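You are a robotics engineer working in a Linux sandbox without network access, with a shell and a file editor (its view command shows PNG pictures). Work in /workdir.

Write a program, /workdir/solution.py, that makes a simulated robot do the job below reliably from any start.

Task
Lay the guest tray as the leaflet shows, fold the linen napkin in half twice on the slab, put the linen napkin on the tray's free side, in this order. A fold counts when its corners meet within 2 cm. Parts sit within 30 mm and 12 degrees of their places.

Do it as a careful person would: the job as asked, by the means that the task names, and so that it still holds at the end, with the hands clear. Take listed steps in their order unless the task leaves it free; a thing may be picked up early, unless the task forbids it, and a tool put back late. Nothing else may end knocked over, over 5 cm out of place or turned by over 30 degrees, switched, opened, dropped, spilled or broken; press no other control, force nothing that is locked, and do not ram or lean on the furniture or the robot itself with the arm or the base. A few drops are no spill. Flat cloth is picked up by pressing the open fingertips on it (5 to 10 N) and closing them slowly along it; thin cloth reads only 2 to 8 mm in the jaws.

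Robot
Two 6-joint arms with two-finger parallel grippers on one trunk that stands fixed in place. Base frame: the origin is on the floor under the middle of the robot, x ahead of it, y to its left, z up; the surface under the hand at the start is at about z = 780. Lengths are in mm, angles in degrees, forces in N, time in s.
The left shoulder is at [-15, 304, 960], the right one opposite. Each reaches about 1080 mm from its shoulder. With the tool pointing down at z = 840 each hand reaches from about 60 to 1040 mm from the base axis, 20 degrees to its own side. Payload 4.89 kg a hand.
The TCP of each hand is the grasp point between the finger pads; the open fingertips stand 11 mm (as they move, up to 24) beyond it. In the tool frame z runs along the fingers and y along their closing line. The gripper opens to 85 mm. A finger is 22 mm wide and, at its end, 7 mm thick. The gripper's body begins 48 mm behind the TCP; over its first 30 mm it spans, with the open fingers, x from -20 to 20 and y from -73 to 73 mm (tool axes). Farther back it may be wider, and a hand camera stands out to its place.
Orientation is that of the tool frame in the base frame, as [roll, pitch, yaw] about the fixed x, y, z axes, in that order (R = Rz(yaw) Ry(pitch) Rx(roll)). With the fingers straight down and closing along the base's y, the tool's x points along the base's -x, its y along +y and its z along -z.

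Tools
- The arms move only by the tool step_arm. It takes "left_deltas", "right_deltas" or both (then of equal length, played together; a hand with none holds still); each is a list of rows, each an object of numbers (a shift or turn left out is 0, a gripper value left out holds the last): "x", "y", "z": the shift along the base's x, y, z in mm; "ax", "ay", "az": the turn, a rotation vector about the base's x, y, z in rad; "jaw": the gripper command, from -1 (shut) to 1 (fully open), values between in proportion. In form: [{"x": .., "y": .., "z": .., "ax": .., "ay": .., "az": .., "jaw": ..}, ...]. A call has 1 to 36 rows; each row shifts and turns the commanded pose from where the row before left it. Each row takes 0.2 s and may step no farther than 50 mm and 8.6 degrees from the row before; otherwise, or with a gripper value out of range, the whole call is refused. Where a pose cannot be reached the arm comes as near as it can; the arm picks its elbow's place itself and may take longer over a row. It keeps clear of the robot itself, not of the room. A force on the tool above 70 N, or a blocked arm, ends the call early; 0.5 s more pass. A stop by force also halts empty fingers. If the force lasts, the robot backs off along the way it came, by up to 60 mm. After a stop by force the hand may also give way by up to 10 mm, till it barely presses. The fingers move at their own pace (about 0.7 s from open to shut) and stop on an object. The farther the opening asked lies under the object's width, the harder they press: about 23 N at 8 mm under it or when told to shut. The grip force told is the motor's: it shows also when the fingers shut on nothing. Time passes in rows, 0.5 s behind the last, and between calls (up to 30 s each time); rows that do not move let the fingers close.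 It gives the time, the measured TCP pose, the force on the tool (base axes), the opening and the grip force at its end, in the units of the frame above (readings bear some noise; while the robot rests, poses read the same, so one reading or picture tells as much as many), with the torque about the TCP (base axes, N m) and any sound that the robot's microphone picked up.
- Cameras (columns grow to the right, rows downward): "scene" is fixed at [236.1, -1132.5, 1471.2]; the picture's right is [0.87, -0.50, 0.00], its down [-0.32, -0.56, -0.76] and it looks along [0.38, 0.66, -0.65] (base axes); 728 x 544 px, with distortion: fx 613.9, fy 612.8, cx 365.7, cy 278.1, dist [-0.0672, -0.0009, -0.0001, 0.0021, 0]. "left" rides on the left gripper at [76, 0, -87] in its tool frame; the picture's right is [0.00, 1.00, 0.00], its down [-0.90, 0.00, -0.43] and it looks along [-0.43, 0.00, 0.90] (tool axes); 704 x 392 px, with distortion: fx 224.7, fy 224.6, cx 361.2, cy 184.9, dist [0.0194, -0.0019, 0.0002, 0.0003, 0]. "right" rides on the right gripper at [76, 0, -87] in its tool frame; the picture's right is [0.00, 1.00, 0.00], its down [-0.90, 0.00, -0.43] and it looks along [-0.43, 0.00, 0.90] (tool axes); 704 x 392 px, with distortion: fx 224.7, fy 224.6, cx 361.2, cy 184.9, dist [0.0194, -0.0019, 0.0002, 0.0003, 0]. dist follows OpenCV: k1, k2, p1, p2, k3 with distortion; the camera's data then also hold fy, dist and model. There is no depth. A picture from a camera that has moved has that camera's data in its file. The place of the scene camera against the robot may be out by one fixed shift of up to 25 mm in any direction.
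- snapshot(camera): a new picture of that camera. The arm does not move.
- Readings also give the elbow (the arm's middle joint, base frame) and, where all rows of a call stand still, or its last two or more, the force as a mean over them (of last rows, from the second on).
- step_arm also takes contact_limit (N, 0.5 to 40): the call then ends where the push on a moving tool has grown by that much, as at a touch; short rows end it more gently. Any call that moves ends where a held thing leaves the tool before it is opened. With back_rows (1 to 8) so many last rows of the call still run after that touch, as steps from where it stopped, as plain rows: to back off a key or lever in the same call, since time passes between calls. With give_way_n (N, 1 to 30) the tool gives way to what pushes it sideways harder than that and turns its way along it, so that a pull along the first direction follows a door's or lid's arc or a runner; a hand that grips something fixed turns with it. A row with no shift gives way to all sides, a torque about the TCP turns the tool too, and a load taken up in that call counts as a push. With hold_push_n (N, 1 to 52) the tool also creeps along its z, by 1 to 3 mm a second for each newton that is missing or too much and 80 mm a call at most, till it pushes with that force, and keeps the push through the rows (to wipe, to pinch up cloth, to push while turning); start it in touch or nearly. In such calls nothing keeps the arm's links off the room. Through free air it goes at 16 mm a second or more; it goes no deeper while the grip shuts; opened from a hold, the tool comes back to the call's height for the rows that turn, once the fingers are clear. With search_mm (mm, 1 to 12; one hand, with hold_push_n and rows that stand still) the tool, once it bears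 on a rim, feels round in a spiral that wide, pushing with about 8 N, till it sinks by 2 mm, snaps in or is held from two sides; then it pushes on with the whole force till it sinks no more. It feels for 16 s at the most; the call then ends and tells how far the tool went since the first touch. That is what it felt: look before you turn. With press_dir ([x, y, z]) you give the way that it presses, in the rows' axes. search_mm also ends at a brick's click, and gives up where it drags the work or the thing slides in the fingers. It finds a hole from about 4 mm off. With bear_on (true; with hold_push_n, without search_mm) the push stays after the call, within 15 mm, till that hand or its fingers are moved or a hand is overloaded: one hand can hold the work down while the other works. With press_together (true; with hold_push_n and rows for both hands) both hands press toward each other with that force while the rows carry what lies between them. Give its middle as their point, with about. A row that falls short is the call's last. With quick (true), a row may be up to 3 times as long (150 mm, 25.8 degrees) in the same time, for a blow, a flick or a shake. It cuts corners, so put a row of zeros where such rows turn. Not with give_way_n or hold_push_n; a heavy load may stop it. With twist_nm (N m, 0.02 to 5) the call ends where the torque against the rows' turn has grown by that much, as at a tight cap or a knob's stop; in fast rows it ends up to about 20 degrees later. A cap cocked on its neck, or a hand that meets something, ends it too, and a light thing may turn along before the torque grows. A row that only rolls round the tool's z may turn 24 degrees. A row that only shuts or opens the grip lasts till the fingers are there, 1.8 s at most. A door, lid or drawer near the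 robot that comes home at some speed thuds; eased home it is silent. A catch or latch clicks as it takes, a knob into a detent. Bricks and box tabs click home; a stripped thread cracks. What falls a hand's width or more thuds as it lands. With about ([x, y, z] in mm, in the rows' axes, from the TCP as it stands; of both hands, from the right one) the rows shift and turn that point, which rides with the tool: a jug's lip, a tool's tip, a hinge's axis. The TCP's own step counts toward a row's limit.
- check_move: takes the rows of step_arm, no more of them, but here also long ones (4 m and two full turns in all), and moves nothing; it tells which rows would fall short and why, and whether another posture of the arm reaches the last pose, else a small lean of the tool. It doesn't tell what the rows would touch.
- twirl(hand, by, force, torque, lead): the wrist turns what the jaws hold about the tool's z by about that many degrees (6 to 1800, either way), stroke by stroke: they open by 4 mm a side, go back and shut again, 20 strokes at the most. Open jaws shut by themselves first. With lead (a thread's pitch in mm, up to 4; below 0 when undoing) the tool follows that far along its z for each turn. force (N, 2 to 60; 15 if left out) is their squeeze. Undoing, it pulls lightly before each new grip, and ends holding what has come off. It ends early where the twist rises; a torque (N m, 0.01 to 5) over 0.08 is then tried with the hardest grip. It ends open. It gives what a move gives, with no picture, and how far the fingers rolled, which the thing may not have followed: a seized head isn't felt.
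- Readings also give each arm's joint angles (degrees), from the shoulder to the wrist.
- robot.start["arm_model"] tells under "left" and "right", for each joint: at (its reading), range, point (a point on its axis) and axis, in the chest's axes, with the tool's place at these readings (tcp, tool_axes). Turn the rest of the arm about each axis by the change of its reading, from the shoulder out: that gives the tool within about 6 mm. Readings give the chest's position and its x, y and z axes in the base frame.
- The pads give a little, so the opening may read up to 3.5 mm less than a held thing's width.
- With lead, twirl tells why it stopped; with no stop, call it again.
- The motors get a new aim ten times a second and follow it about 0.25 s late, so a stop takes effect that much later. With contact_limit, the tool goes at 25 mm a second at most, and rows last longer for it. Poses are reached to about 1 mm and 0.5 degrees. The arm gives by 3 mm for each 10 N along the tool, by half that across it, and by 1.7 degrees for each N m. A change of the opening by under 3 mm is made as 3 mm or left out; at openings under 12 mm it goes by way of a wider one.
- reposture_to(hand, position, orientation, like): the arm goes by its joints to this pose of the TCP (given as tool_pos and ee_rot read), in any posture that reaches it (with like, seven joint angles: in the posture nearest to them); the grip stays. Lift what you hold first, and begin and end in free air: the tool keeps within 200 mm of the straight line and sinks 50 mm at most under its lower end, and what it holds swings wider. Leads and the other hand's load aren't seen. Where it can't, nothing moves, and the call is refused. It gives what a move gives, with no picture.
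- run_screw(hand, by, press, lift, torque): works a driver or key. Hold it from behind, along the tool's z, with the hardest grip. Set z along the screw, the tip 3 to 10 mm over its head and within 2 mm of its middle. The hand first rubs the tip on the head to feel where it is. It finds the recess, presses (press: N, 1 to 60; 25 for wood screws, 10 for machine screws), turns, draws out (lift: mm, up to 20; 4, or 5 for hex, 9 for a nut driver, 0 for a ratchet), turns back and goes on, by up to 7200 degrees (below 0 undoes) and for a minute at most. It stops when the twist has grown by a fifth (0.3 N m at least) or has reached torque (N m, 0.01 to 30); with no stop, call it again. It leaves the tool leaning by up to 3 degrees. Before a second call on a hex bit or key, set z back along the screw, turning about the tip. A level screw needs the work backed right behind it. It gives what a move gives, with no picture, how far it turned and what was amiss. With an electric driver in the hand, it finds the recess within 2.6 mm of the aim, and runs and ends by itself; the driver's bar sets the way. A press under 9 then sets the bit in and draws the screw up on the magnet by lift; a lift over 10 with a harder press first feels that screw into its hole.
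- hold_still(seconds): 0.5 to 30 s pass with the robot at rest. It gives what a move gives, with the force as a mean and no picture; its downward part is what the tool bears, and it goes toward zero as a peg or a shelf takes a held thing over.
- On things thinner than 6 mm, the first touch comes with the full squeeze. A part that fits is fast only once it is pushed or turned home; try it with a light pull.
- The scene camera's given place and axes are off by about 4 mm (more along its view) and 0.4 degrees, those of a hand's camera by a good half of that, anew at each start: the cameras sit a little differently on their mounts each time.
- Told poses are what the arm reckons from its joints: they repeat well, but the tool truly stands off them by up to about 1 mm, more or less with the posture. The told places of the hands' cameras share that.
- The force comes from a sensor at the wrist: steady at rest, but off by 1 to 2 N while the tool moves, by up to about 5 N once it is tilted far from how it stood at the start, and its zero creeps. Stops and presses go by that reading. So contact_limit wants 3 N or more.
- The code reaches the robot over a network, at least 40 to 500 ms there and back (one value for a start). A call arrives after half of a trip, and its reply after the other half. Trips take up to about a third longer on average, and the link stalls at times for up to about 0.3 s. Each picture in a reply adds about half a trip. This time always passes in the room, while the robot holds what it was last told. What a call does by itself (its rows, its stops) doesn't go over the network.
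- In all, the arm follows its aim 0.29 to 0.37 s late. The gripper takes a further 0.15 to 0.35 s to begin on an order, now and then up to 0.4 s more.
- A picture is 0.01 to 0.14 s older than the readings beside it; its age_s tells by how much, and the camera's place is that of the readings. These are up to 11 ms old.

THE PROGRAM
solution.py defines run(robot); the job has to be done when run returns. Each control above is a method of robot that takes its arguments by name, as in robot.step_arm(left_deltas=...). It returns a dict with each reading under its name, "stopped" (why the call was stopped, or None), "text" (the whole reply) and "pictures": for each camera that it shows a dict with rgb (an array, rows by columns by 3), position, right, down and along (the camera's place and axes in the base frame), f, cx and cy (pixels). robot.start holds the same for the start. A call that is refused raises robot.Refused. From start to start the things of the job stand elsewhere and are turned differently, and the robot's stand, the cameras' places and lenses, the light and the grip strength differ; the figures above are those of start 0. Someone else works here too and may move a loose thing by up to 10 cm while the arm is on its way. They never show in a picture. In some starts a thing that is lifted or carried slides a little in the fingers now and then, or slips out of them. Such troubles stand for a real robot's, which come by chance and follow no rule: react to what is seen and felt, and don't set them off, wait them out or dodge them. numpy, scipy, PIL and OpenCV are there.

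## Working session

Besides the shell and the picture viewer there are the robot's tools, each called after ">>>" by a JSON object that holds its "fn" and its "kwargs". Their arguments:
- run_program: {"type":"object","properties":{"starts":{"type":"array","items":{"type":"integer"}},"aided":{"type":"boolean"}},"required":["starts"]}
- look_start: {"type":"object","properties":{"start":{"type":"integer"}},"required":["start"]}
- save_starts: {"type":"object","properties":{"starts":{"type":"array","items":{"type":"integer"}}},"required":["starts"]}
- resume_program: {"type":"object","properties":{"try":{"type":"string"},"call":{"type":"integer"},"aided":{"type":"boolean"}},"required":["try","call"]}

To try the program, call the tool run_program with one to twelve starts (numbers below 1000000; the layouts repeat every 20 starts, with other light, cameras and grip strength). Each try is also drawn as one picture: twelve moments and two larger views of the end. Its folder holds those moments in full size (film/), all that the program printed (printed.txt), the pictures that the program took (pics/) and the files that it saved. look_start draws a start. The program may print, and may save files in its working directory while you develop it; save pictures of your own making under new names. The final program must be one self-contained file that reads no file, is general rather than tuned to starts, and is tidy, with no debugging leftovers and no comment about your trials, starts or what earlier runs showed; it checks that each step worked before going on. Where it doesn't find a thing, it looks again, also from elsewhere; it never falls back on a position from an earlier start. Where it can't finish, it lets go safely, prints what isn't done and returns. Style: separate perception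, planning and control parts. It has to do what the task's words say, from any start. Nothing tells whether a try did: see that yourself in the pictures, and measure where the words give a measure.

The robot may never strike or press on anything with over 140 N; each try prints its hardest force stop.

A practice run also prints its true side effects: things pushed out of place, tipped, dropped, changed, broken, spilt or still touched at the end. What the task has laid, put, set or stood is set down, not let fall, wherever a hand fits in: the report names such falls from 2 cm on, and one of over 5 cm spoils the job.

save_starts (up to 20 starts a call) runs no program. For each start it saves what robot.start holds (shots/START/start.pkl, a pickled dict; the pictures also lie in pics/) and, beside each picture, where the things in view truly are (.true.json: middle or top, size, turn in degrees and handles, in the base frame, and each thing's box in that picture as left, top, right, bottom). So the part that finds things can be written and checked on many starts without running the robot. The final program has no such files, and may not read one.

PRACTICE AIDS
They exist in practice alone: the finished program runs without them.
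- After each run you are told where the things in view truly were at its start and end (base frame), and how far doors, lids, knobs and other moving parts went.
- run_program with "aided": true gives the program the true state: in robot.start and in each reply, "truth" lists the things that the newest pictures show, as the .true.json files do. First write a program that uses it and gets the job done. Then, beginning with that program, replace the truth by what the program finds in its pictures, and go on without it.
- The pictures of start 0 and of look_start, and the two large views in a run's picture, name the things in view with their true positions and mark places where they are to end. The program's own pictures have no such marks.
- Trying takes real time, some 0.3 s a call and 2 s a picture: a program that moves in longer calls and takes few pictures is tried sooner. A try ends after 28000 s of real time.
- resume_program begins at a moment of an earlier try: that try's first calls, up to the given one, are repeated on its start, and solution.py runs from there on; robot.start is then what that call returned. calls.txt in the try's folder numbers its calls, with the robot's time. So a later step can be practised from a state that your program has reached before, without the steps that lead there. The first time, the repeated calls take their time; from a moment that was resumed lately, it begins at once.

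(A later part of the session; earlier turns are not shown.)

```bash
cd /workdir && cat src/a_common.py src/e_cloth_plan.py src/c_cloth_view.py
```

```text
"""Lay the guest tray, fold the linen napkin twice on the slab and put it on the tray.

Lengths are in mm, angles in degrees, places in the robot's base frame. A hand pose is
[x, y, z, yaw, lean_x, lean_y]: the tool points down, is turned by yaw, and its fingers then
lean toward (lean_x, lean_y) by the length of that vector.
"""
from dataclasses import dataclass, replace
from itertools import product

import cv2
import numpy as np
from scipy.sparse.csgraph import shortest_path
from scipy.spatial.transform import Rotation

SLAB = 780.0
UP = np.array([0.0, 0.0, 1.0])
HANDS = ("left", "right")


class Failure(Exception):
    """A step of the job cannot be done."""


# ---------------------------------------------------------------- geometry

def wrap(angle, period=360):
    return (angle + period / 2) % period - period / 2


def towards(angle):
    return np.stack([np.cos(np.radians(angle)), np.sin(np.radians(angle))], -1)


def bearing(vector):
    return np.degrees(np.arctan2(vector[1], vector[0]))


def length(vector):
    return np.linalg.norm(vector, axis=-1)


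def at_height(xy, z):
    xy = np.asarray(xy, float)[..., :2]
    return np.concatenate([xy, np.broadcast_to(z, xy.shape[:-1])[..., None]], -1)


def pose(xy, z, yaw=0.0, lean=(0.0, 0.0)):
    return np.array([xy[0], xy[1], z, yaw, lean[0], lean[1]], float)


def tool_axes(p):
    """The tool's x, y and z axes as columns."""
    c, s = towards(p[3])
    upright = np.array([[-c, -s, 0.0], [-s, c, 0.0], [0.0, 0.0, -1.0]])
    return cv2.Rodrigues(np.radians([p[5], -p[4], 0.0]))[0] @ upright


def shifted(p, shift):
    return p + np.r_[shift, 0.0, 0.0, 0.0]


def raised(p, rise):
    return shifted(p, rise * UP)


def at_level(p, z):
    return raised(p, z - p[2])


def drawn_back(p, distance):
    return shifted(p, -distance * tool_axes(p)[:, 2])


def finger_reach(opening):
    """How far the fingertips stand beyond the TCP."""
    return np.sqrt(57.5 ** 2 - (opening / 2 - 5.5) ** 2) - 33


def tip_pose(xy, z, yaw, lean=(0.0, 0.0), opening=0.0):
    """The pose that has the fingertips at the given point."""
    return drawn_back(pose(xy, z, yaw, lean), finger_reach(opening))


@dataclass
class Thing:
    """An object as seen. Its turn points along its handle, its spout or its long side."""
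    kind: str
    xy: np.ndarray
    turn: float = 0.0
    foot: float = SLAB
    score: float = 1.0

    def point(self, u, v):
        return self.xy + u * towards(self.turn) + v * towards(self.turn + 90)

    def local(self, xy):
        return (xy - self.xy) @ np.stack([towards(self.turn), towards(self.turn + 90)], -1)


# ---------------------------------------------------------------- planning: the napkin

NAPKIN = 275.0
ROOM = 0
INSET, INWARD, FLIP, DRAG1 = 30, 14, 1, 150
HUMP, DEPTH, ASIDE, LANDING, SHORT, PITCH = (82, 58), 30, 10, 45, 28, 58


def bench_of(tray):
    """The middle of the slab's stretch left of the tray, which both hands reach."""
    return np.array([max(tray.xy[0] + 35, 545), tray.xy[1] + 460])


def corners_of(box, half):
    return np.array([box.point(*(half * signs)) for signs in ((1, 1), (-1, 1), (-1, -1), (1, -1))])


@dataclass
class Drape:
    """Pinch cloth, lift it, turn it and lay it down, so that it trails behind the hands.

    grips holds each hand's (x, y, yaw). The cloth lies toward `tail` from them and hangs down by
    `hang`. It is laid by moving toward `heading`, dragged by `drag`, until the hands are at `end`.
    """
    grips: dict
    tail: float
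    end: np.ndarray
    heading: float
    hang: float
    drag: float
    opening: float = 40
    height: float = 40
    pitch: float = 10
    floor: float = SLAB
    splay: float = 0
    rest: float = 7
    force: float = 8
    slack: float = 0
    unpinch: bool = False

    @property
    def middle(self):
        return np.mean([grip[:2] for grip in self.grips.values()], 0)

    @property
    def span(self):
        return sum(length(grip[:2] - self.middle) for grip in self.grips.values())

    def poses(self, xy, z, turned, stretch=0.0, laid=0.0, opening=0.0):
        turn = turned * wrap(self.heading + 180 - self.tail)
        frame, poses = Thing("napkin", xy, turn), {}
        for hand, (x, y, yaw) in self.grips.items():
            offset = (x, y) - self.middle
            point = frame.point(*(offset + stretch / 2 * offset / max(length(offset), 1)))
            lean = self.splay * (xy - point) / max(length(offset), 1) - self.pitch * laid * towards(self.heading)
            ridge = towards(yaw + turn)
            free = np.outer(ridge, ridge) if opening else np.eye(2)
            poses[hand] = within_reach(hand, lambda more: tip_pose(point, z, yaw + turn, free @ (lean + more), opening), point)
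        return poses

    def hover(self, z):
        return self.poses(self.middle, z, 0, opening=self.opening)

    def slackening(self):
        """The hands' shifts that leave enough cloth between them for their inner fingers to gather."""
        return {hand: self.slack * (self.middle - grip[:2]) / max(self.span, 1) for hand, grip in self.grips.items()}

    def lifting(self, stretch=0.0):
        top = self.floor + self.hang + self.height
        start = self.end - (self.hang + self.drag + 20) * towards(self.heading)
        return [self.poses(self.middle, SLAB + 60, 0, stretch)] + [
            self.poses(self.middle + (start - self.middle) * share, top, share, stretch) for share in (0, 0.33, 0.67, 1)]

    def laying(self, stretch=0.0):
        heights = self.hang * np.array([1, 0.92, 0.62, 0.25, 0])
        backs = heights + self.drag * np.array([1, 0.7, 0.25, 0.1, 0]) - [0, 0, 12, 12, 0]
        return [self.poses(self.end - back * towards(self.heading), self.floor + z, 1, stretch, laid)
                for back, z, laid in zip(backs, heights + [12, 0, 0, 0, self.rest], (0, 0.1, 0.5, 0.9, 1))]

    def merit(self, things):
        """The least room on the way, up to what is ample, less a little for turning and leaning."""
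        first = self.hover(SLAB + 5)
        slackened = {hand: shifted(first[hand], at_height(shift, 0.0)) for hand, shift in self.slackening().items()}
        room = min(room_at(first, things, self.opening), room_at(slackened, things, self.opening), 20)
        for poses in self.lifting(-self.slack) + self.laying() if room > 0 else ():
            room = min(room, room_at(poses, things, 0))
        awkward = sum(abs(p[3]) / 60 + length(p[4:]) / 2 for p in first.values())
        askew = abs(wrap(self.heading, 180)) / 10 * (len(first) - 1)
        return room, room - awkward - askew - abs(wrap(self.heading + 180 - self.tail)) / 30


def best_drape(drapes, things):
    """The best of the drapes, with each hand either way round; None if there is no room for any."""
    options = []
    for drape in drapes:
        for flips in product((0, 180), repeat=len(drape.grips)):
            grips = {hand: (x, y, unwound(hand, pose((x, y), SLAB, yaw + flip))[3])
                     for (hand, (x, y, yaw)), flip in zip(drape.grips.items(), flips)}
            room, merit = replace(drape, grips=grips).merit(things)
            if room > 0:
                options.append((merit, replace(drape, grips=grips)))
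    return max(options, key=lambda option: option[0])[1] if options else None


def tip_grip(tip):
    """Where a tip of the cloth is pinched, and the yaw that closes the jaws along it."""
    return (*(tip.xy + INSET * towards(tip.inward)), tip.inward + 90)


def plan_hang(tips, bench, things):
    """Lift the cloth by the first tip that a hand can take, and draw it out on the bench."""
    for tip in tips:
        drape = best_drape([Drape({hand: tip_grip(tip)}, tip.inward, bench + end, heading, 345, 25, height=100, pitch=0, rest=24)
                            for hand in HANDS for end, heading in (((-100, 85), 125), ((-100, -105), -125))], things)
        if drape:
            return drape
    raise Failure("the napkin is out of reach")


def two_handed(first, second, tails, centre, hang, drag, headings=(0, 180, -25, 25, 155, 205), **manner):
    """Drapes with the two grips, that leave the middle of what hangs near the centre."""
    return [Drape(dict(zip(hands, (first, second))), tail, centre + (hang / 2 - 15) * towards(heading) + (drag / 4, 0),
                  heading, hang, drag, **manner)
            for hands in (HANDS, HANDS[::-1]) for tail in tails for heading in headings
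            if abs(wrap(heading + 180 - tail)) < 100]


def plan_spread(seen, anchor, bench, things, over=False):
    """Lift the cloth by the anchor tip and one that may be the next corner, or else lies on its hem."""
    def span(tip):
        return length(tip.xy - anchor.xy)

    tips = [tip for tip in seen.tips(160) if 130 < span(tip) < NAPKIN + 15]
    hems = [tip for tip in tips if span(tip) > NAPKIN - 50 and tip.angle < 140 and seen.bulge(anchor, tip) < 22]
    corners = [tip for tip in tips if tip.angle < 108]
    shoulders = [tip for tip in tips if seen.bulge(anchor, tip) < 14]
    for tip in (sorted(hems, key=lambda tip: tip.angle + seen.bulge(anchor, tip))
                + sorted(corners, key=lambda tip: tip.angle) + sorted(shoulders, key=span)[::-1]):
        across = bearing(tip.xy - anchor.xy) + 90
        body = (seen.centre - anchor.xy) @ towards(across)
        tails = [across + turn + 180 * over for turn, sign in ((0, 1), (180, -1)) if sign * body > -20]
        square = replace(tip, inward=across + 180 * (abs(wrap(tip.inward - across)) > 90))
        for second, splay in ((tip, 0), (tip, 14), (square, 14)):
            drape = best_drape(two_handed(tip_grip(anchor), tip_grip(second), tails, bench, 238, 45,
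                                          pitch=0, rest=24, splay=splay, slack=np.clip(span(tip) - 200, 0, 30)), things)
            if drape:
                return drape
    return None


def plan_first_fold(box, half, smooth_side, bench, things):
    """Lift the middle line by its ends and lay both halves down together, the smoother one below."""
    drapes = []
    for axis, sign in product((0, 1), (1, -1)):
        line, below = box.turn + 90 * axis, box.turn + 90 * axis + 90 * sign
        smooth = np.cos(np.radians(below - smooth_side))
        middle = box.xy + smooth * (half[1 - axis] - NAPKIN / 2 + 2) * towards(below)
        grips = [(*(middle + end * (half[axis] - 18) * towards(line)), line) for end in (1, -1)]
        drapes += two_handed(*grips, [below + 180], bench, 116, DRAG1, (0, 180, 25, 205))
    return (best_drape([d for d in drapes if abs(wrap(d.tail - smooth_side)) > 120], things)
            or best_drape(drapes, things))


@dataclass
class Scoop:
    """Take a hem by its faces: one hand pushes up a hump in it, and the other slides a finger under that.

    The edge lies on the hem and points into the cloth; the flip turns the hand the other way round.
    """
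    hand: str
    edge: Thing
    flip: float
    opening: float = 30

    @property
    def yaw(self):
        return unwound(self.hand, pose(self.edge.xy, SLAB, self.edge.turn + 90 + self.flip))[3]

    def holding(self, depth, z, pitch, opening=0.0):
        return tip_pose(self.edge.point(depth, 0), SLAB + z, self.yaw, pitch * towards(self.edge.turn), opening)

    def taking(self):
        return [self.holding(depth, z, PITCH, self.opening) for depth, z in ((-16, 70), (-10, 23), (DEPTH, 22))]

    def humping(self, z):
        point = self.edge.point(16 + max(z - 10, 0) / 2, 0)
        return unwound(other(self.hand), tip_pose(point, SLAB + z, self.edge.turn + 180, -26 * towards(self.edge.turn), HUMP[0]))

    def turning_over(self, far):
        """The arc that lays the held hem on the far one."""
        radius = far / 2 - SHORT
        return [self.holding(far / 2 + radius * along, radius * up, pitch) for along, up, pitch in (
            (-0.8, 0.5, 50), (-0.45, 0.8, 30), (0, 0.94, 5), (0.45, 0.82, -0.45 * LANDING),
            (0.78, 0.55, -0.85 * LANDING), (0.94, 0.32, -LANDING), (1, 0.15, -LANDING))]

    def room(self, way, things):
        """The least room while the hem is taken, and on the holding hand's further way."""
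        rooms = [room_at({self.hand: p, other(self.hand): self.humping(z)}, things, self.opening, True)
                 for p, z in zip(self.taking(), (70, 8, 8))]
        return min(rooms + [room_at({self.hand: p}, things, 0) for p in way])


def scoops_at(edge):
    return [Scoop(hand, edge, flip) for hand in HANDS for flip in (0, 180)]


def roomiest(plans):
    """Of (room, ...) options the rest of the one with the most room; None if none has any."""
    room, *plan = max(plans, key=lambda plan: plan[0])
    return plan if room > ROOM else None


def plan_second_fold(box, half, crease, things):
    """Take the strip's left end, nearer to the open side than to the crease, and lay it on the right one."""
    inward = box.turn + 180 * (towards(box.turn)[1] > 0)
    aside = -ASIDE * np.sign(towards(inward + 90) @ towards(crease))
    edge = Thing("napkin", Thing("napkin", box.xy, inward).point(-half[0], aside), inward)
    ways = [(scoop, scoop.turning_over(2 * half[0])) for scoop in scoops_at(edge)]
    return roomiest([(scoop.room(way, things), scoop, way) for scoop, way in ways])


def plan_stroke(corner, inward, inset, things):
    """Where a hand puts its fingertips down to open them along a corner's diagonal."""
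    grip = (*(corner + inset * towards(inward)), inward + 90)
    return best_drape([Drape({hand: grip}, inward, corner + 80 * towards(inward), inward + 180, 20, 0, opening=70)
                       for hand in HANDS], things)


def plan_serving(box, half, outward, crease, tray, things):
    """Take the hems across from the spine, and lay the napkin on the free side with its spine to the left."""
    axis = int(abs(wrap(outward - box.turn, 180)) > 45)
    inward = outward + 180 + wrap(box.turn - outward, 90)
    aside = -ASIDE * np.sign(towards(inward + 90) @ towards(crease))
    edge = Thing("napkin", Thing("napkin", box.xy, inward).point(-half[axis], aside), inward)
    end = tray.point(*np.add(FREE_SIDE, (half[axis] - SHORT, -aside)))
    plans = []
    for scoop in scoops_at(edge):
        drape = Drape({scoop.hand: (*edge.point(DEPTH, 0), scoop.yaw)}, inward, end, tray.turn, 2 * half[axis] - DEPTH, 30,
                      height=45, pitch=15, floor=TRAY_FLOOR, rest=9)
        way = [scoop.holding(DEPTH + 15, 70, 30)] + [poses[scoop.hand] for poses in drape.lifting()[1:] + drape.laying()]
        plans.append((scoop.room(way, things), scoop, way))
    return roomiest(plans)

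def top_view(view, middle, half, z, cell=2.0):
    """The view's channels on a level square (rows along x, columns along y), and its points."""
    ticks = np.arange(-half, half + 1, cell)
    xy = middle + grid(ticks, ticks).reshape(len(ticks), len(ticks), 2)
    return view.colours(at_height(xy, z)), xy


@dataclass
class Tip:
    """A pointed place on the napkin's border, with its angle and the direction that halves it."""
    xy: np.ndarray
    angle: float
    inward: float
    index: int


@dataclass
class Silhouette:
    """The napkin from above: its anticlockwise border, its area and its centre."""
    border: np.ndarray
    area: float
    centre: np.ndarray
    whole: bool

    def tips(self, bluntest=140, arm=24):
        before, after = (bearing((np.roll(self.border, shift, 0) - self.border).T) for shift in (arm, -arm))
        angles = (before - after) % 360
        sharpest = np.min([np.roll(angles, shift) for shift in range(-arm, arm + 1)], 0)
        return [Tip(self.border[i], angles[i], after[i] + angles[i] / 2, i)
                for i in np.flatnonzero((angles == sharpest) & (angles < bluntest))]

    def bulge(self, first, second):
        """How far the border between two tips strays from their chord, the straighter way round."""
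        strays = abs((self.border - first.xy) @ towards(bearing(second.xy - first.xy) + 90))
        low, high = sorted((first.index, second.index))
        return min(strays[low:high + 1].max(), np.r_[strays[high:], strays[:low + 1]].max())

    def rectangle(self):
        """The rectangle along the middles of its sides, as a thing with its two half lengths."""
        _, _, turn = cv2.minAreaRect(self.border.astype(np.float32))
        box = Thing("napkin", self.centre, turn)
        for _ in range(3):
            local = box.local(self.border)
            half = abs(local).max(0)
            ends, slopes = np.zeros((2, 2, 2))
            for axis, (k, sign) in product((0, 1), enumerate((-1, 1))):
                side = local[(sign * local[:, axis] > 0) & (abs(local[:, 1 - axis]) < 0.7 * half[1 - axis])]
                slopes[axis, k], ends[axis, k] = np.polyfit(side[:, 1 - axis], side[:, axis], 1)
            lean = np.average(slopes.mean(1) * [-1, 1], weights=half[::-1] ** 2)
            box = replace(box, xy=box.point(*ends.mean(1)), turn=box.turn + np.degrees(np.arctan(lean)))
        half = np.diff(ends)[:, 0] / 2
        return (box, half) if half[0] > half[1] else (replace(box, turn=box.turn + 90), half[::-1])

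    def gaps(self, points):
        """How far each point lies outside of the border."""
        border = self.border.astype(np.float32)
        return np.array([-cv2.pointPolygonTest(border, tuple(map(float, xy)), True) for xy in points])


def grown(mask, size):
    return cv2.dilate(mask.astype(np.uint8), np.ones((size, size))) > 0


def napkin_silhouette(view, middle, half, foot=SLAB, allowed=None):
    """The largest pale green patch round the middle that lies on the red slab or on the tray."""
    colours, xy = top_view(view, middle, half, foot + 2, 1.5)
    seen = colours[..., SEEN] > 0.99
    allowed = seen if allowed is None else seen & allowed(xy)
    red, blue = cv2.GaussianBlur(colours[..., RED], (0, 0), 1.2), colours[..., BLUE]
    green = allowed & (red < 0.04) & (colours[..., BRIGHT] > 4.3) & (red + blue < -0.2) & (blue < -0.08)
    _, labels, stats, _ = cv2.connectedComponentsWithStats(cv2.erode(green.astype(np.uint8), np.ones((5, 5))))
    cores = [labels == i for i in np.argsort(-stats[:, cv2.CC_STAT_AREA]) if i and stats[i, cv2.CC_STAT_AREA] > 600]
    cores = [core for core in cores
             if foot > SLAB or (red[grown(core, 41) & ~grown(core, 21)] > 0.2).mean() > 0.5]
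    if not cores:
        return None
    core = cores[0]
    level = np.median(colours[core, BRIGHT])
    ground = np.median(colours[allowed & grown(core, 61) & ~core, BRIGHT])
    lit = ramp(colours[..., BRIGHT], min(ground, level - 0.8), level)
    cloth = allowed & (red < np.median(red[core]) - 0.02 + 0.25 * lit) & (lit > (0.0 if foot == SLAB else 0.55)) & (blue < -0.06)
    cloth = cv2.morphologyEx(cloth.astype(np.uint8), cv2.MORPH_OPEN, cv2.getStructuringElement(cv2.MORPH_CROSS, (3, 3)))
    cloth = cv2.morphologyEx(cloth, cv2.MORPH_CLOSE, np.ones((5, 5)))
    _, labels = cv2.connectedComponents(cloth)
    patch = (labels == np.bincount(labels[core]).argmax()).astype(np.uint8)
    contour = max(cv2.findContours(patch, cv2.RETR_EXTERNAL, cv2.CHAIN_APPROX_NONE)[0], key=len)[:, 0]
    border = xy[contour[:, 1], contour[:, 0]]
    if cv2.contourArea(border.astype(np.float32), oriented=True) < 0:
        border = border[::-1]
    moments = cv2.moments(border.astype(np.float32))
    visible = cv2.erode(seen.astype(np.uint8), np.ones((7, 7)), borderValue=0)
    return Silhouette(border, moments["m00"], np.array([moments["m10"], moments["m01"]]) / moments["m00"],
                      bool(visible[contour[:, 1], contour[:, 0]].all()))
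```

```bash
cd /workdir && cat runs/052_start62/log.txt | cut -c1-260; ls runs/052_start62 | head -80; cat dev/shots.py dev/zoom.py
```

```text
[0] variant 0 {'BITES': '40_42', 'NECK': '18', 'EDGE2': '14', 'PITCH2': '20', 'HEADS': '-90_', 'SERVE': '1', 'INSET3': '12', 'FLIP3': '180', 'W3': '40', 'Z3': '38', 'LEAN3': '20'} 052_start62
[221]   seen 1 area 0.48 True rect [596.4 113.4] 90.1 [272.2 134.8] gaps [-0.3  0.   1.8  4.4] [[663, -24, 781], [664, -22, 783], [664, 248, 782], [663, 252, 781]]
[224]   seen 2 area 0.49 True rect [597.2 114. ] 90.3 [271.9 135. ] gaps [-0.5  0.3  2.2  4.1] [[663, -24, 781], [664, -22, 783], [664, 248, 782], [663, 252, 781]]
[230]   seen 3 area 0.49 True rect [596.5 114. ] 90.2 [272.  134.9] gaps [-1.1 -0.4  2.9  2.7] [[663, -24, 781], [664, -22, 783], [664, 248, 782], [663, 252, 781]]
[230] DRAPE fold_again {'left': [543.0, 114.0, 0.0], 'right': [650.0, 114.0, 180.0]} tail 90 end [392.5 -44.5] head -90 hang 105 room [ 15.  -10.1]
[240]       push 5 [(40.3, 7.5), (40.7, 7.4)]
[243]       push 8 [(12.0, 8.9), (12.0, 7.7)]
[243]     bite0 [12.0, 12.0] [[664, -10, 781], [665, -7, 783], [664, 235, 782], [664, 238, 781]]
[248]       push 5 [(42.0, 6.9), (42.4, 8.0)]
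[257]       push 9 [(12.4, 8.6), (12.0, 8.3)]
[257]     bite1 [12.4, 12.0] [[665, 0, 781], [664, 2, 782], [663, 227, 782], [661, 232, 781]]
[263]       push 1 [(4.0, 8.3), (3.1, 8.1)]
[264]     shut [4.0, 3.1] [[662, 1, 781], [663, 7, 783], [662, 221, 781], [658, 231, 781]]
[266]     lifted [4.0, 3.1] [[662, 26, 781], [662, 33, 782], [662, 195, 782], [658, 205, 781]]
[270]     hang [4.0, 3.1] [[454, 174, 800], [459, 162, 815], [460, 182, 819], [453, 179, 801]]
[274]     laid [4.0, 3.1] [[454, 78, 783], [461, 61, 781], [459, 63, 785], [452, 80, 783]]
[276]     released [39.9, 40.3] [[453, 78, 783], [461, 61, 781], [459, 62, 785], [452, 79, 783]]
[278]     free [39.9, 39.9] [[453, 78, 783], [461, 61, 781], [459, 62, 785], [452, 79, 783]]
[284]   seen 4 area 0.25 True rect [392.1   0.1] 91.9 [143.1 135.7] gaps [5.9 7.1 0.8 5.1] [[453, 78, 783], [461, 61, 781], [459, 62, 785], [452, 79, 783]]
[284] WORST 20.0
[288]     above [39.9, 40.3] [[453, 78, 783], [461, 61, 781], [459, 62, 785], [452, 79, 783]]
[292]       push 5 [(40.7, 10.7)]
[295]       push 9 [(7.1, 8.2)]
[296]   pinch [6.7] [[450, 83, 783], [458, 66, 781], [463, 42, 789], [448, 83, 783]]
[296]     pleat [39.9, 6.7] [[450, 83, 783], [458, 66, 781], [463, 42, 789], [448, 83, 783]]
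[299]     rim [39.9, 2.1] [[453, -12, 783], [459, -30, 781], [469, -82, 781], [452, -13, 784]]
[301]     over [39.9, 2.1] [[436, -90, 786], [441, -111, 783], [466, -152, 804], [433, -89, 786]]
[304]     down [39.9, 2.1] [[425, -167, 793], [433, -183, 784], [464, -232, 784], [424, -167, 794]]
[307]       push 5 [(2.1, 5.8)]
[311]       push 11 [(48.7, 9.6)]
[311]     unpinched [39.9, 48.7] [[422, -175, 786], [429, -192, 784], [464, -237, 786], [421, -175, 786]]
[313]     off 3.0 True {'right': [-1.1, -0.2, -2.8, -0.0, 0.0, -0.6]}
[317]   free [[424, -174, 785], [430, -191, 784], [465, -237, 784], [422, -174, 786]]
[317] WORST 76.0
[317] END cpu 1
calls.txt
events.pkl
film
film.png
log.txt
p001_left_.pkl
p002_left_.pkl
p003_left_.pkl
p004_left_fold_again.pkl
p005_right_serve.pkl
pics
printed.txt
s01_left_bite0.jpg
s01_right_bite0.jpg
s02_left_bite1.jpg
s02_right_bite1.jpg
s03_left_shut.jpg
s03_right_shut.jpg
s04_left_lifted.jpg
s04_right_lifted.jpg
s05_left_hang.jpg
s05_right_hang.jpg
s06_left_laid.jpg
s06_right_laid.jpg
s07_left_released.jpg
s07_right_released.jpg
s09_right_above.jpg
s10_right_pleat.jpg
s11_right_rim.jpg
s12_right_over.jpg
s13_right_down.jpg
s14_right_unpinched.jpg
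solution.py
# python dev/shots.py run cols scale first last [hand]
import sys,glob,cv2,numpy as np
fs=[f for f in sorted(glob.glob(f'/workdir/runs/{sys.argv[1]}/s[0-9]*.jpg')) if int(sys.argv[4])<=int(f.split('/')[-1][1:3])<=int(sys.argv[5]) and (len(sys.argv)<7 or sys.argv[6] in f)]
sc=float(sys.argv[3]); ims=[]
for f in fs:
    im=cv2.resize(cv2.imread(f)[60:392,150:570],None,fx=sc,fy=sc,interpolation=cv2.INTER_CUBIC); cv2.putText(im,f.split('/')[-1][:-4],(3,14),0,0.5,(0,255,255)); ims.append(im)
c=int(sys.argv[2])
while len(ims)%c: ims.append(ims[0]*0)
cv2.imwrite('/workdir/tmp/a.png',np.vstack([np.hstack(ims[i:i+c]) for i in range(0,len(ims),c)]))
# python dev/zoom.py run hand cols first last [scale]
import sys,glob,cv2,numpy as np
fs=[f for f in sorted(glob.glob(f'/workdir/runs/{sys.argv[1]}*/s[0-9]*.jpg')) if int(sys.argv[4])<=int(f.split('/')[-1][1:3])<=int(sys.argv[5]) and sys.argv[2] in f.split('/')[-1]]
sc=float(sys.argv[6]) if len(sys.argv)>6 else 1.7; ims=[]
for f in fs:
    im=cv2.resize(cv2.imread(f)[115:325,260:465],None,fx=sc,fy=sc,interpolation=cv2.INTER_CUBIC); cv2.putText(im,f.split('/')[-1][:-4],(3,14),0,0.5,(0,255,255)); ims.append(im)
c=int(sys.argv[3])
while len(ims)%c: ims.append(ims[0]*0)
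cv2.imwrite('/workdir/tmp/a.png',np.vstack([np.hstack(ims[i:i+c]) for i in range(0,len(ims),c)]))
```

```bash
cd /workdir && cat runs/051_start62/log.txt | cut -c1-200 | tail -24; echo; cat runs/050_start62/log.txt | cut -c1-200 | tail -20; cat runs/052_start62/calls.txt | tail -45 | cut -c1-100
```

```text
[230]   seen 3 area 0.49 True rect [596.5 113.8] 90.3 [272.2 134.9] gaps [-0.7  0.2  3.2  2.4] [[663, -24, 781], [664, -22, 783], [664, 248, 782], [663, 252, 781]]
[230] DRAPE fold_again {'left': [543.0, 114.0, 0.0], 'right': [650.0, 114.0, 180.0]} tail 90 end [540. 113.] head 180 hang 85 room [20.  1.]
[240]       push 5 [(40.7, 7.0), (40.7, 8.1)]
[244]       push 8 [(12.0, 8.5), (11.5, 9.2)]
[244]     bite0 [12.0, 11.5] [[664, -10, 781], [665, -7, 783], [662, 238, 782], [661, 241, 781]]
[249]       push 5 [(42.8, 8.7), (42.4, 8.2)]
[253]       push 9 [(12.0, 8.8), (12.4, 9.4)]
[253]     bite1 [12.0, 12.4] [[664, 2, 781], [665, 5, 783], [660, 227, 782], [660, 230, 781]]
[259]       push 5 [(46.4, 7.1), (46.8, 8.5)]
[263]       push 10 [(12.4, 9.4), (12.0, 8.9)]
[263]     bite2 [12.4, 12.0] [[659, 11, 781], [654, 8, 783], [659, 213, 782], [659, 215, 781]]
[266]       push 1 [(7.1, 8.5), (3.1, 7.7)]
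[267]     shut [6.7, 3.1] [[657, 10, 781], [651, 7, 783], [662, 207, 782], [662, 210, 781]]
[269]     off 3.3 True {'left': [1.5, -0.5, -0.2, 0.1, 0.5, -0.1], 'right': [-2.6, -1.1, -1.6, -0.1, -0.3, 0.1]}
[269]     lifted [6.7, 3.1] [[662, 36, 781], [657, 33, 782], [667, 174, 782], [668, 177, 781]]
[273]     off 4.0 True {'left': [-3.3, -2.2, -0.4, -0.3, -0.3, 0.5], 'right': [1.6, 2.6, 0.9, 0.3, 0.1, 0.1]}
[273]     hang [6.3, 3.1] [[738, 48, 794], [724, 48, 799], [747, 43, 813], [746, 41, 807]]
[277]     laid [3.1, 3.6] [[650, 48, 783], [643, 47, 781], [634, 40, 784], [640, 40, 781]]
[280]     released [40.3, 40.3] [[650, 49, 783], [643, 48, 781], [634, 41, 784], [640, 41, 781]]
[282]     off 6.3 True {'left': [0.1, 3.3, -3.3, -0.1, 0.0, 0.4], 'right': [0.2, -4.4, -4.6, -0.5, -0.2, -0.7]}
[282]     free [39.9, 40.3] [[650, 49, 783], [643, 48, 781], [634, 41, 784], [639, 41, 781]]
[287]   seen 4 area 0.25 True rect [577.7 112.1] 91.2 [140.  136.9] gaps [2.7 5.4 5.6 3. ] [[650, 49, 783], [643, 48, 781], [634, 41, 784], [639, 41, 781]]
[289] WORST 18.0
[289] END cpu 1

[245]       push 11 [(44.7, 7.5), (45.6, 7.5)]
[245]     bite1 [44.7, 45.6] [[669, -2, 781], [669, 1, 783], [665, 229, 782], [664, 233, 781]]
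[250]     open [84.8, 84.4] [[666, -5, 781], [667, -3, 782], [665, 229, 782], [665, 232, 781]]
[252]       push 5 [(85.3, 7.7), (85.3, 8.4)]
[258]       push 11 [(45.1, 9.2), (45.6, 8.8)]
[258]     half [45.1, 45.6] [[670, 15, 781], [669, 17, 782], [666, 212, 782], [665, 215, 781]]
[260]       push 5 [(45.1, 8.5), (45.6, 8.5)]
[269]       push 9 [(14.1, 8.9), (14.5, 8.8)]
[269]     near [14.1, 14.5] [[669, 31, 781], [668, 33, 783], [665, 198, 782], [665, 201, 781]]
[275]       push 1 [(3.6, 5.6), (6.1, 7.4)]
[277]     shut [3.6, 6.1] [[670, 34, 781], [668, 37, 782], [671, 192, 781], [671, 195, 781]]
[279]     lifted [3.6, 4.0] [[665, 66, 781], [664, 68, 782], [677, 158, 782], [677, 160, 781]]
[283]     hang [3.6, 3.6] [[729, 51, 807], [721, 47, 818], [738, 31, 821], [733, 33, 816]]
[286]     laid [3.6, 4.0] [[633, 53, 783], [620, 46, 781], [622, 32, 782], [626, 33, 781]]
[289]     released [40.3, 39.9] [[632, 52, 783], [619, 46, 781], [621, 33, 781], [625, 33, 781]]
[291]     off 5.7 True {'left': [0.4, 0.0, -0.1, 0.0, 0.0, 0.0], 'right': [0.1, -2.4, -5.1, 0.1, -0.4, -0.5]}
[291]     free [39.7, 39.7] [[632, 52, 783], [619, 46, 781], [621, 33, 781], [625, 33, 781]]
[296]   seen 4 area 0.23 True rect [574.8 110.7] 85.0 [141.5 124.2] gaps [4.6 7.5 5.8 8.6] [[632, 52, 783], [619, 46, 781], [621, 33, 781], [625, 33, 781]]
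[298] WORST 22.0
[298] END cpu 2
96 244.9 s step_arm
97 246.4 s step_arm
98 248.2 s step_arm
99 257.0 s step_arm
100 257.1 s snapshot
101 257.3 s snapshot
102 263.2 s step_arm
103 264.5 s step_arm
104 264.7 s snapshot
105 264.9 s snapshot
106 266.3 s step_arm
107 266.5 s snapshot
108 266.7 s snapshot
109 270.0 s step_arm
110 270.1 s snapshot
111 270.3 s snapshot
112 274.2 s step_arm
113 274.3 s snapshot
114 274.6 s snapshot
115 276.2 s step_arm
116 276.3 s snapshot
117 276.6 s snapshot
118 278.4 s step_arm
119 284.4 s step_arm
120 284.5 s snapshot
121 288.4 s step_arm
122 288.6 s snapshot
123 290.2 s step_arm
124 291.9 s step_arm
125 294.9 s step_arm
126 296.2 s step_arm
127 296.4 s snapshot
128 298.6 s step_arm
129 298.8 s snapshot
130 300.8 s step_arm
131 300.9 s snapshot
132 303.6 s step_arm
133 303.7 s snapshot
134 305.1 s step_arm
135 306.9 s step_arm
136 311.0 s step_arm
137 311.2 s snapshot
138 313.0 s step_arm
139 316.6 s step_arm
140 316.7 s snapshot
```

```bash
cd /workdir && python dev/shots.py 052_start62 3 1.1 5 10 right
```

```text
(no output)
```

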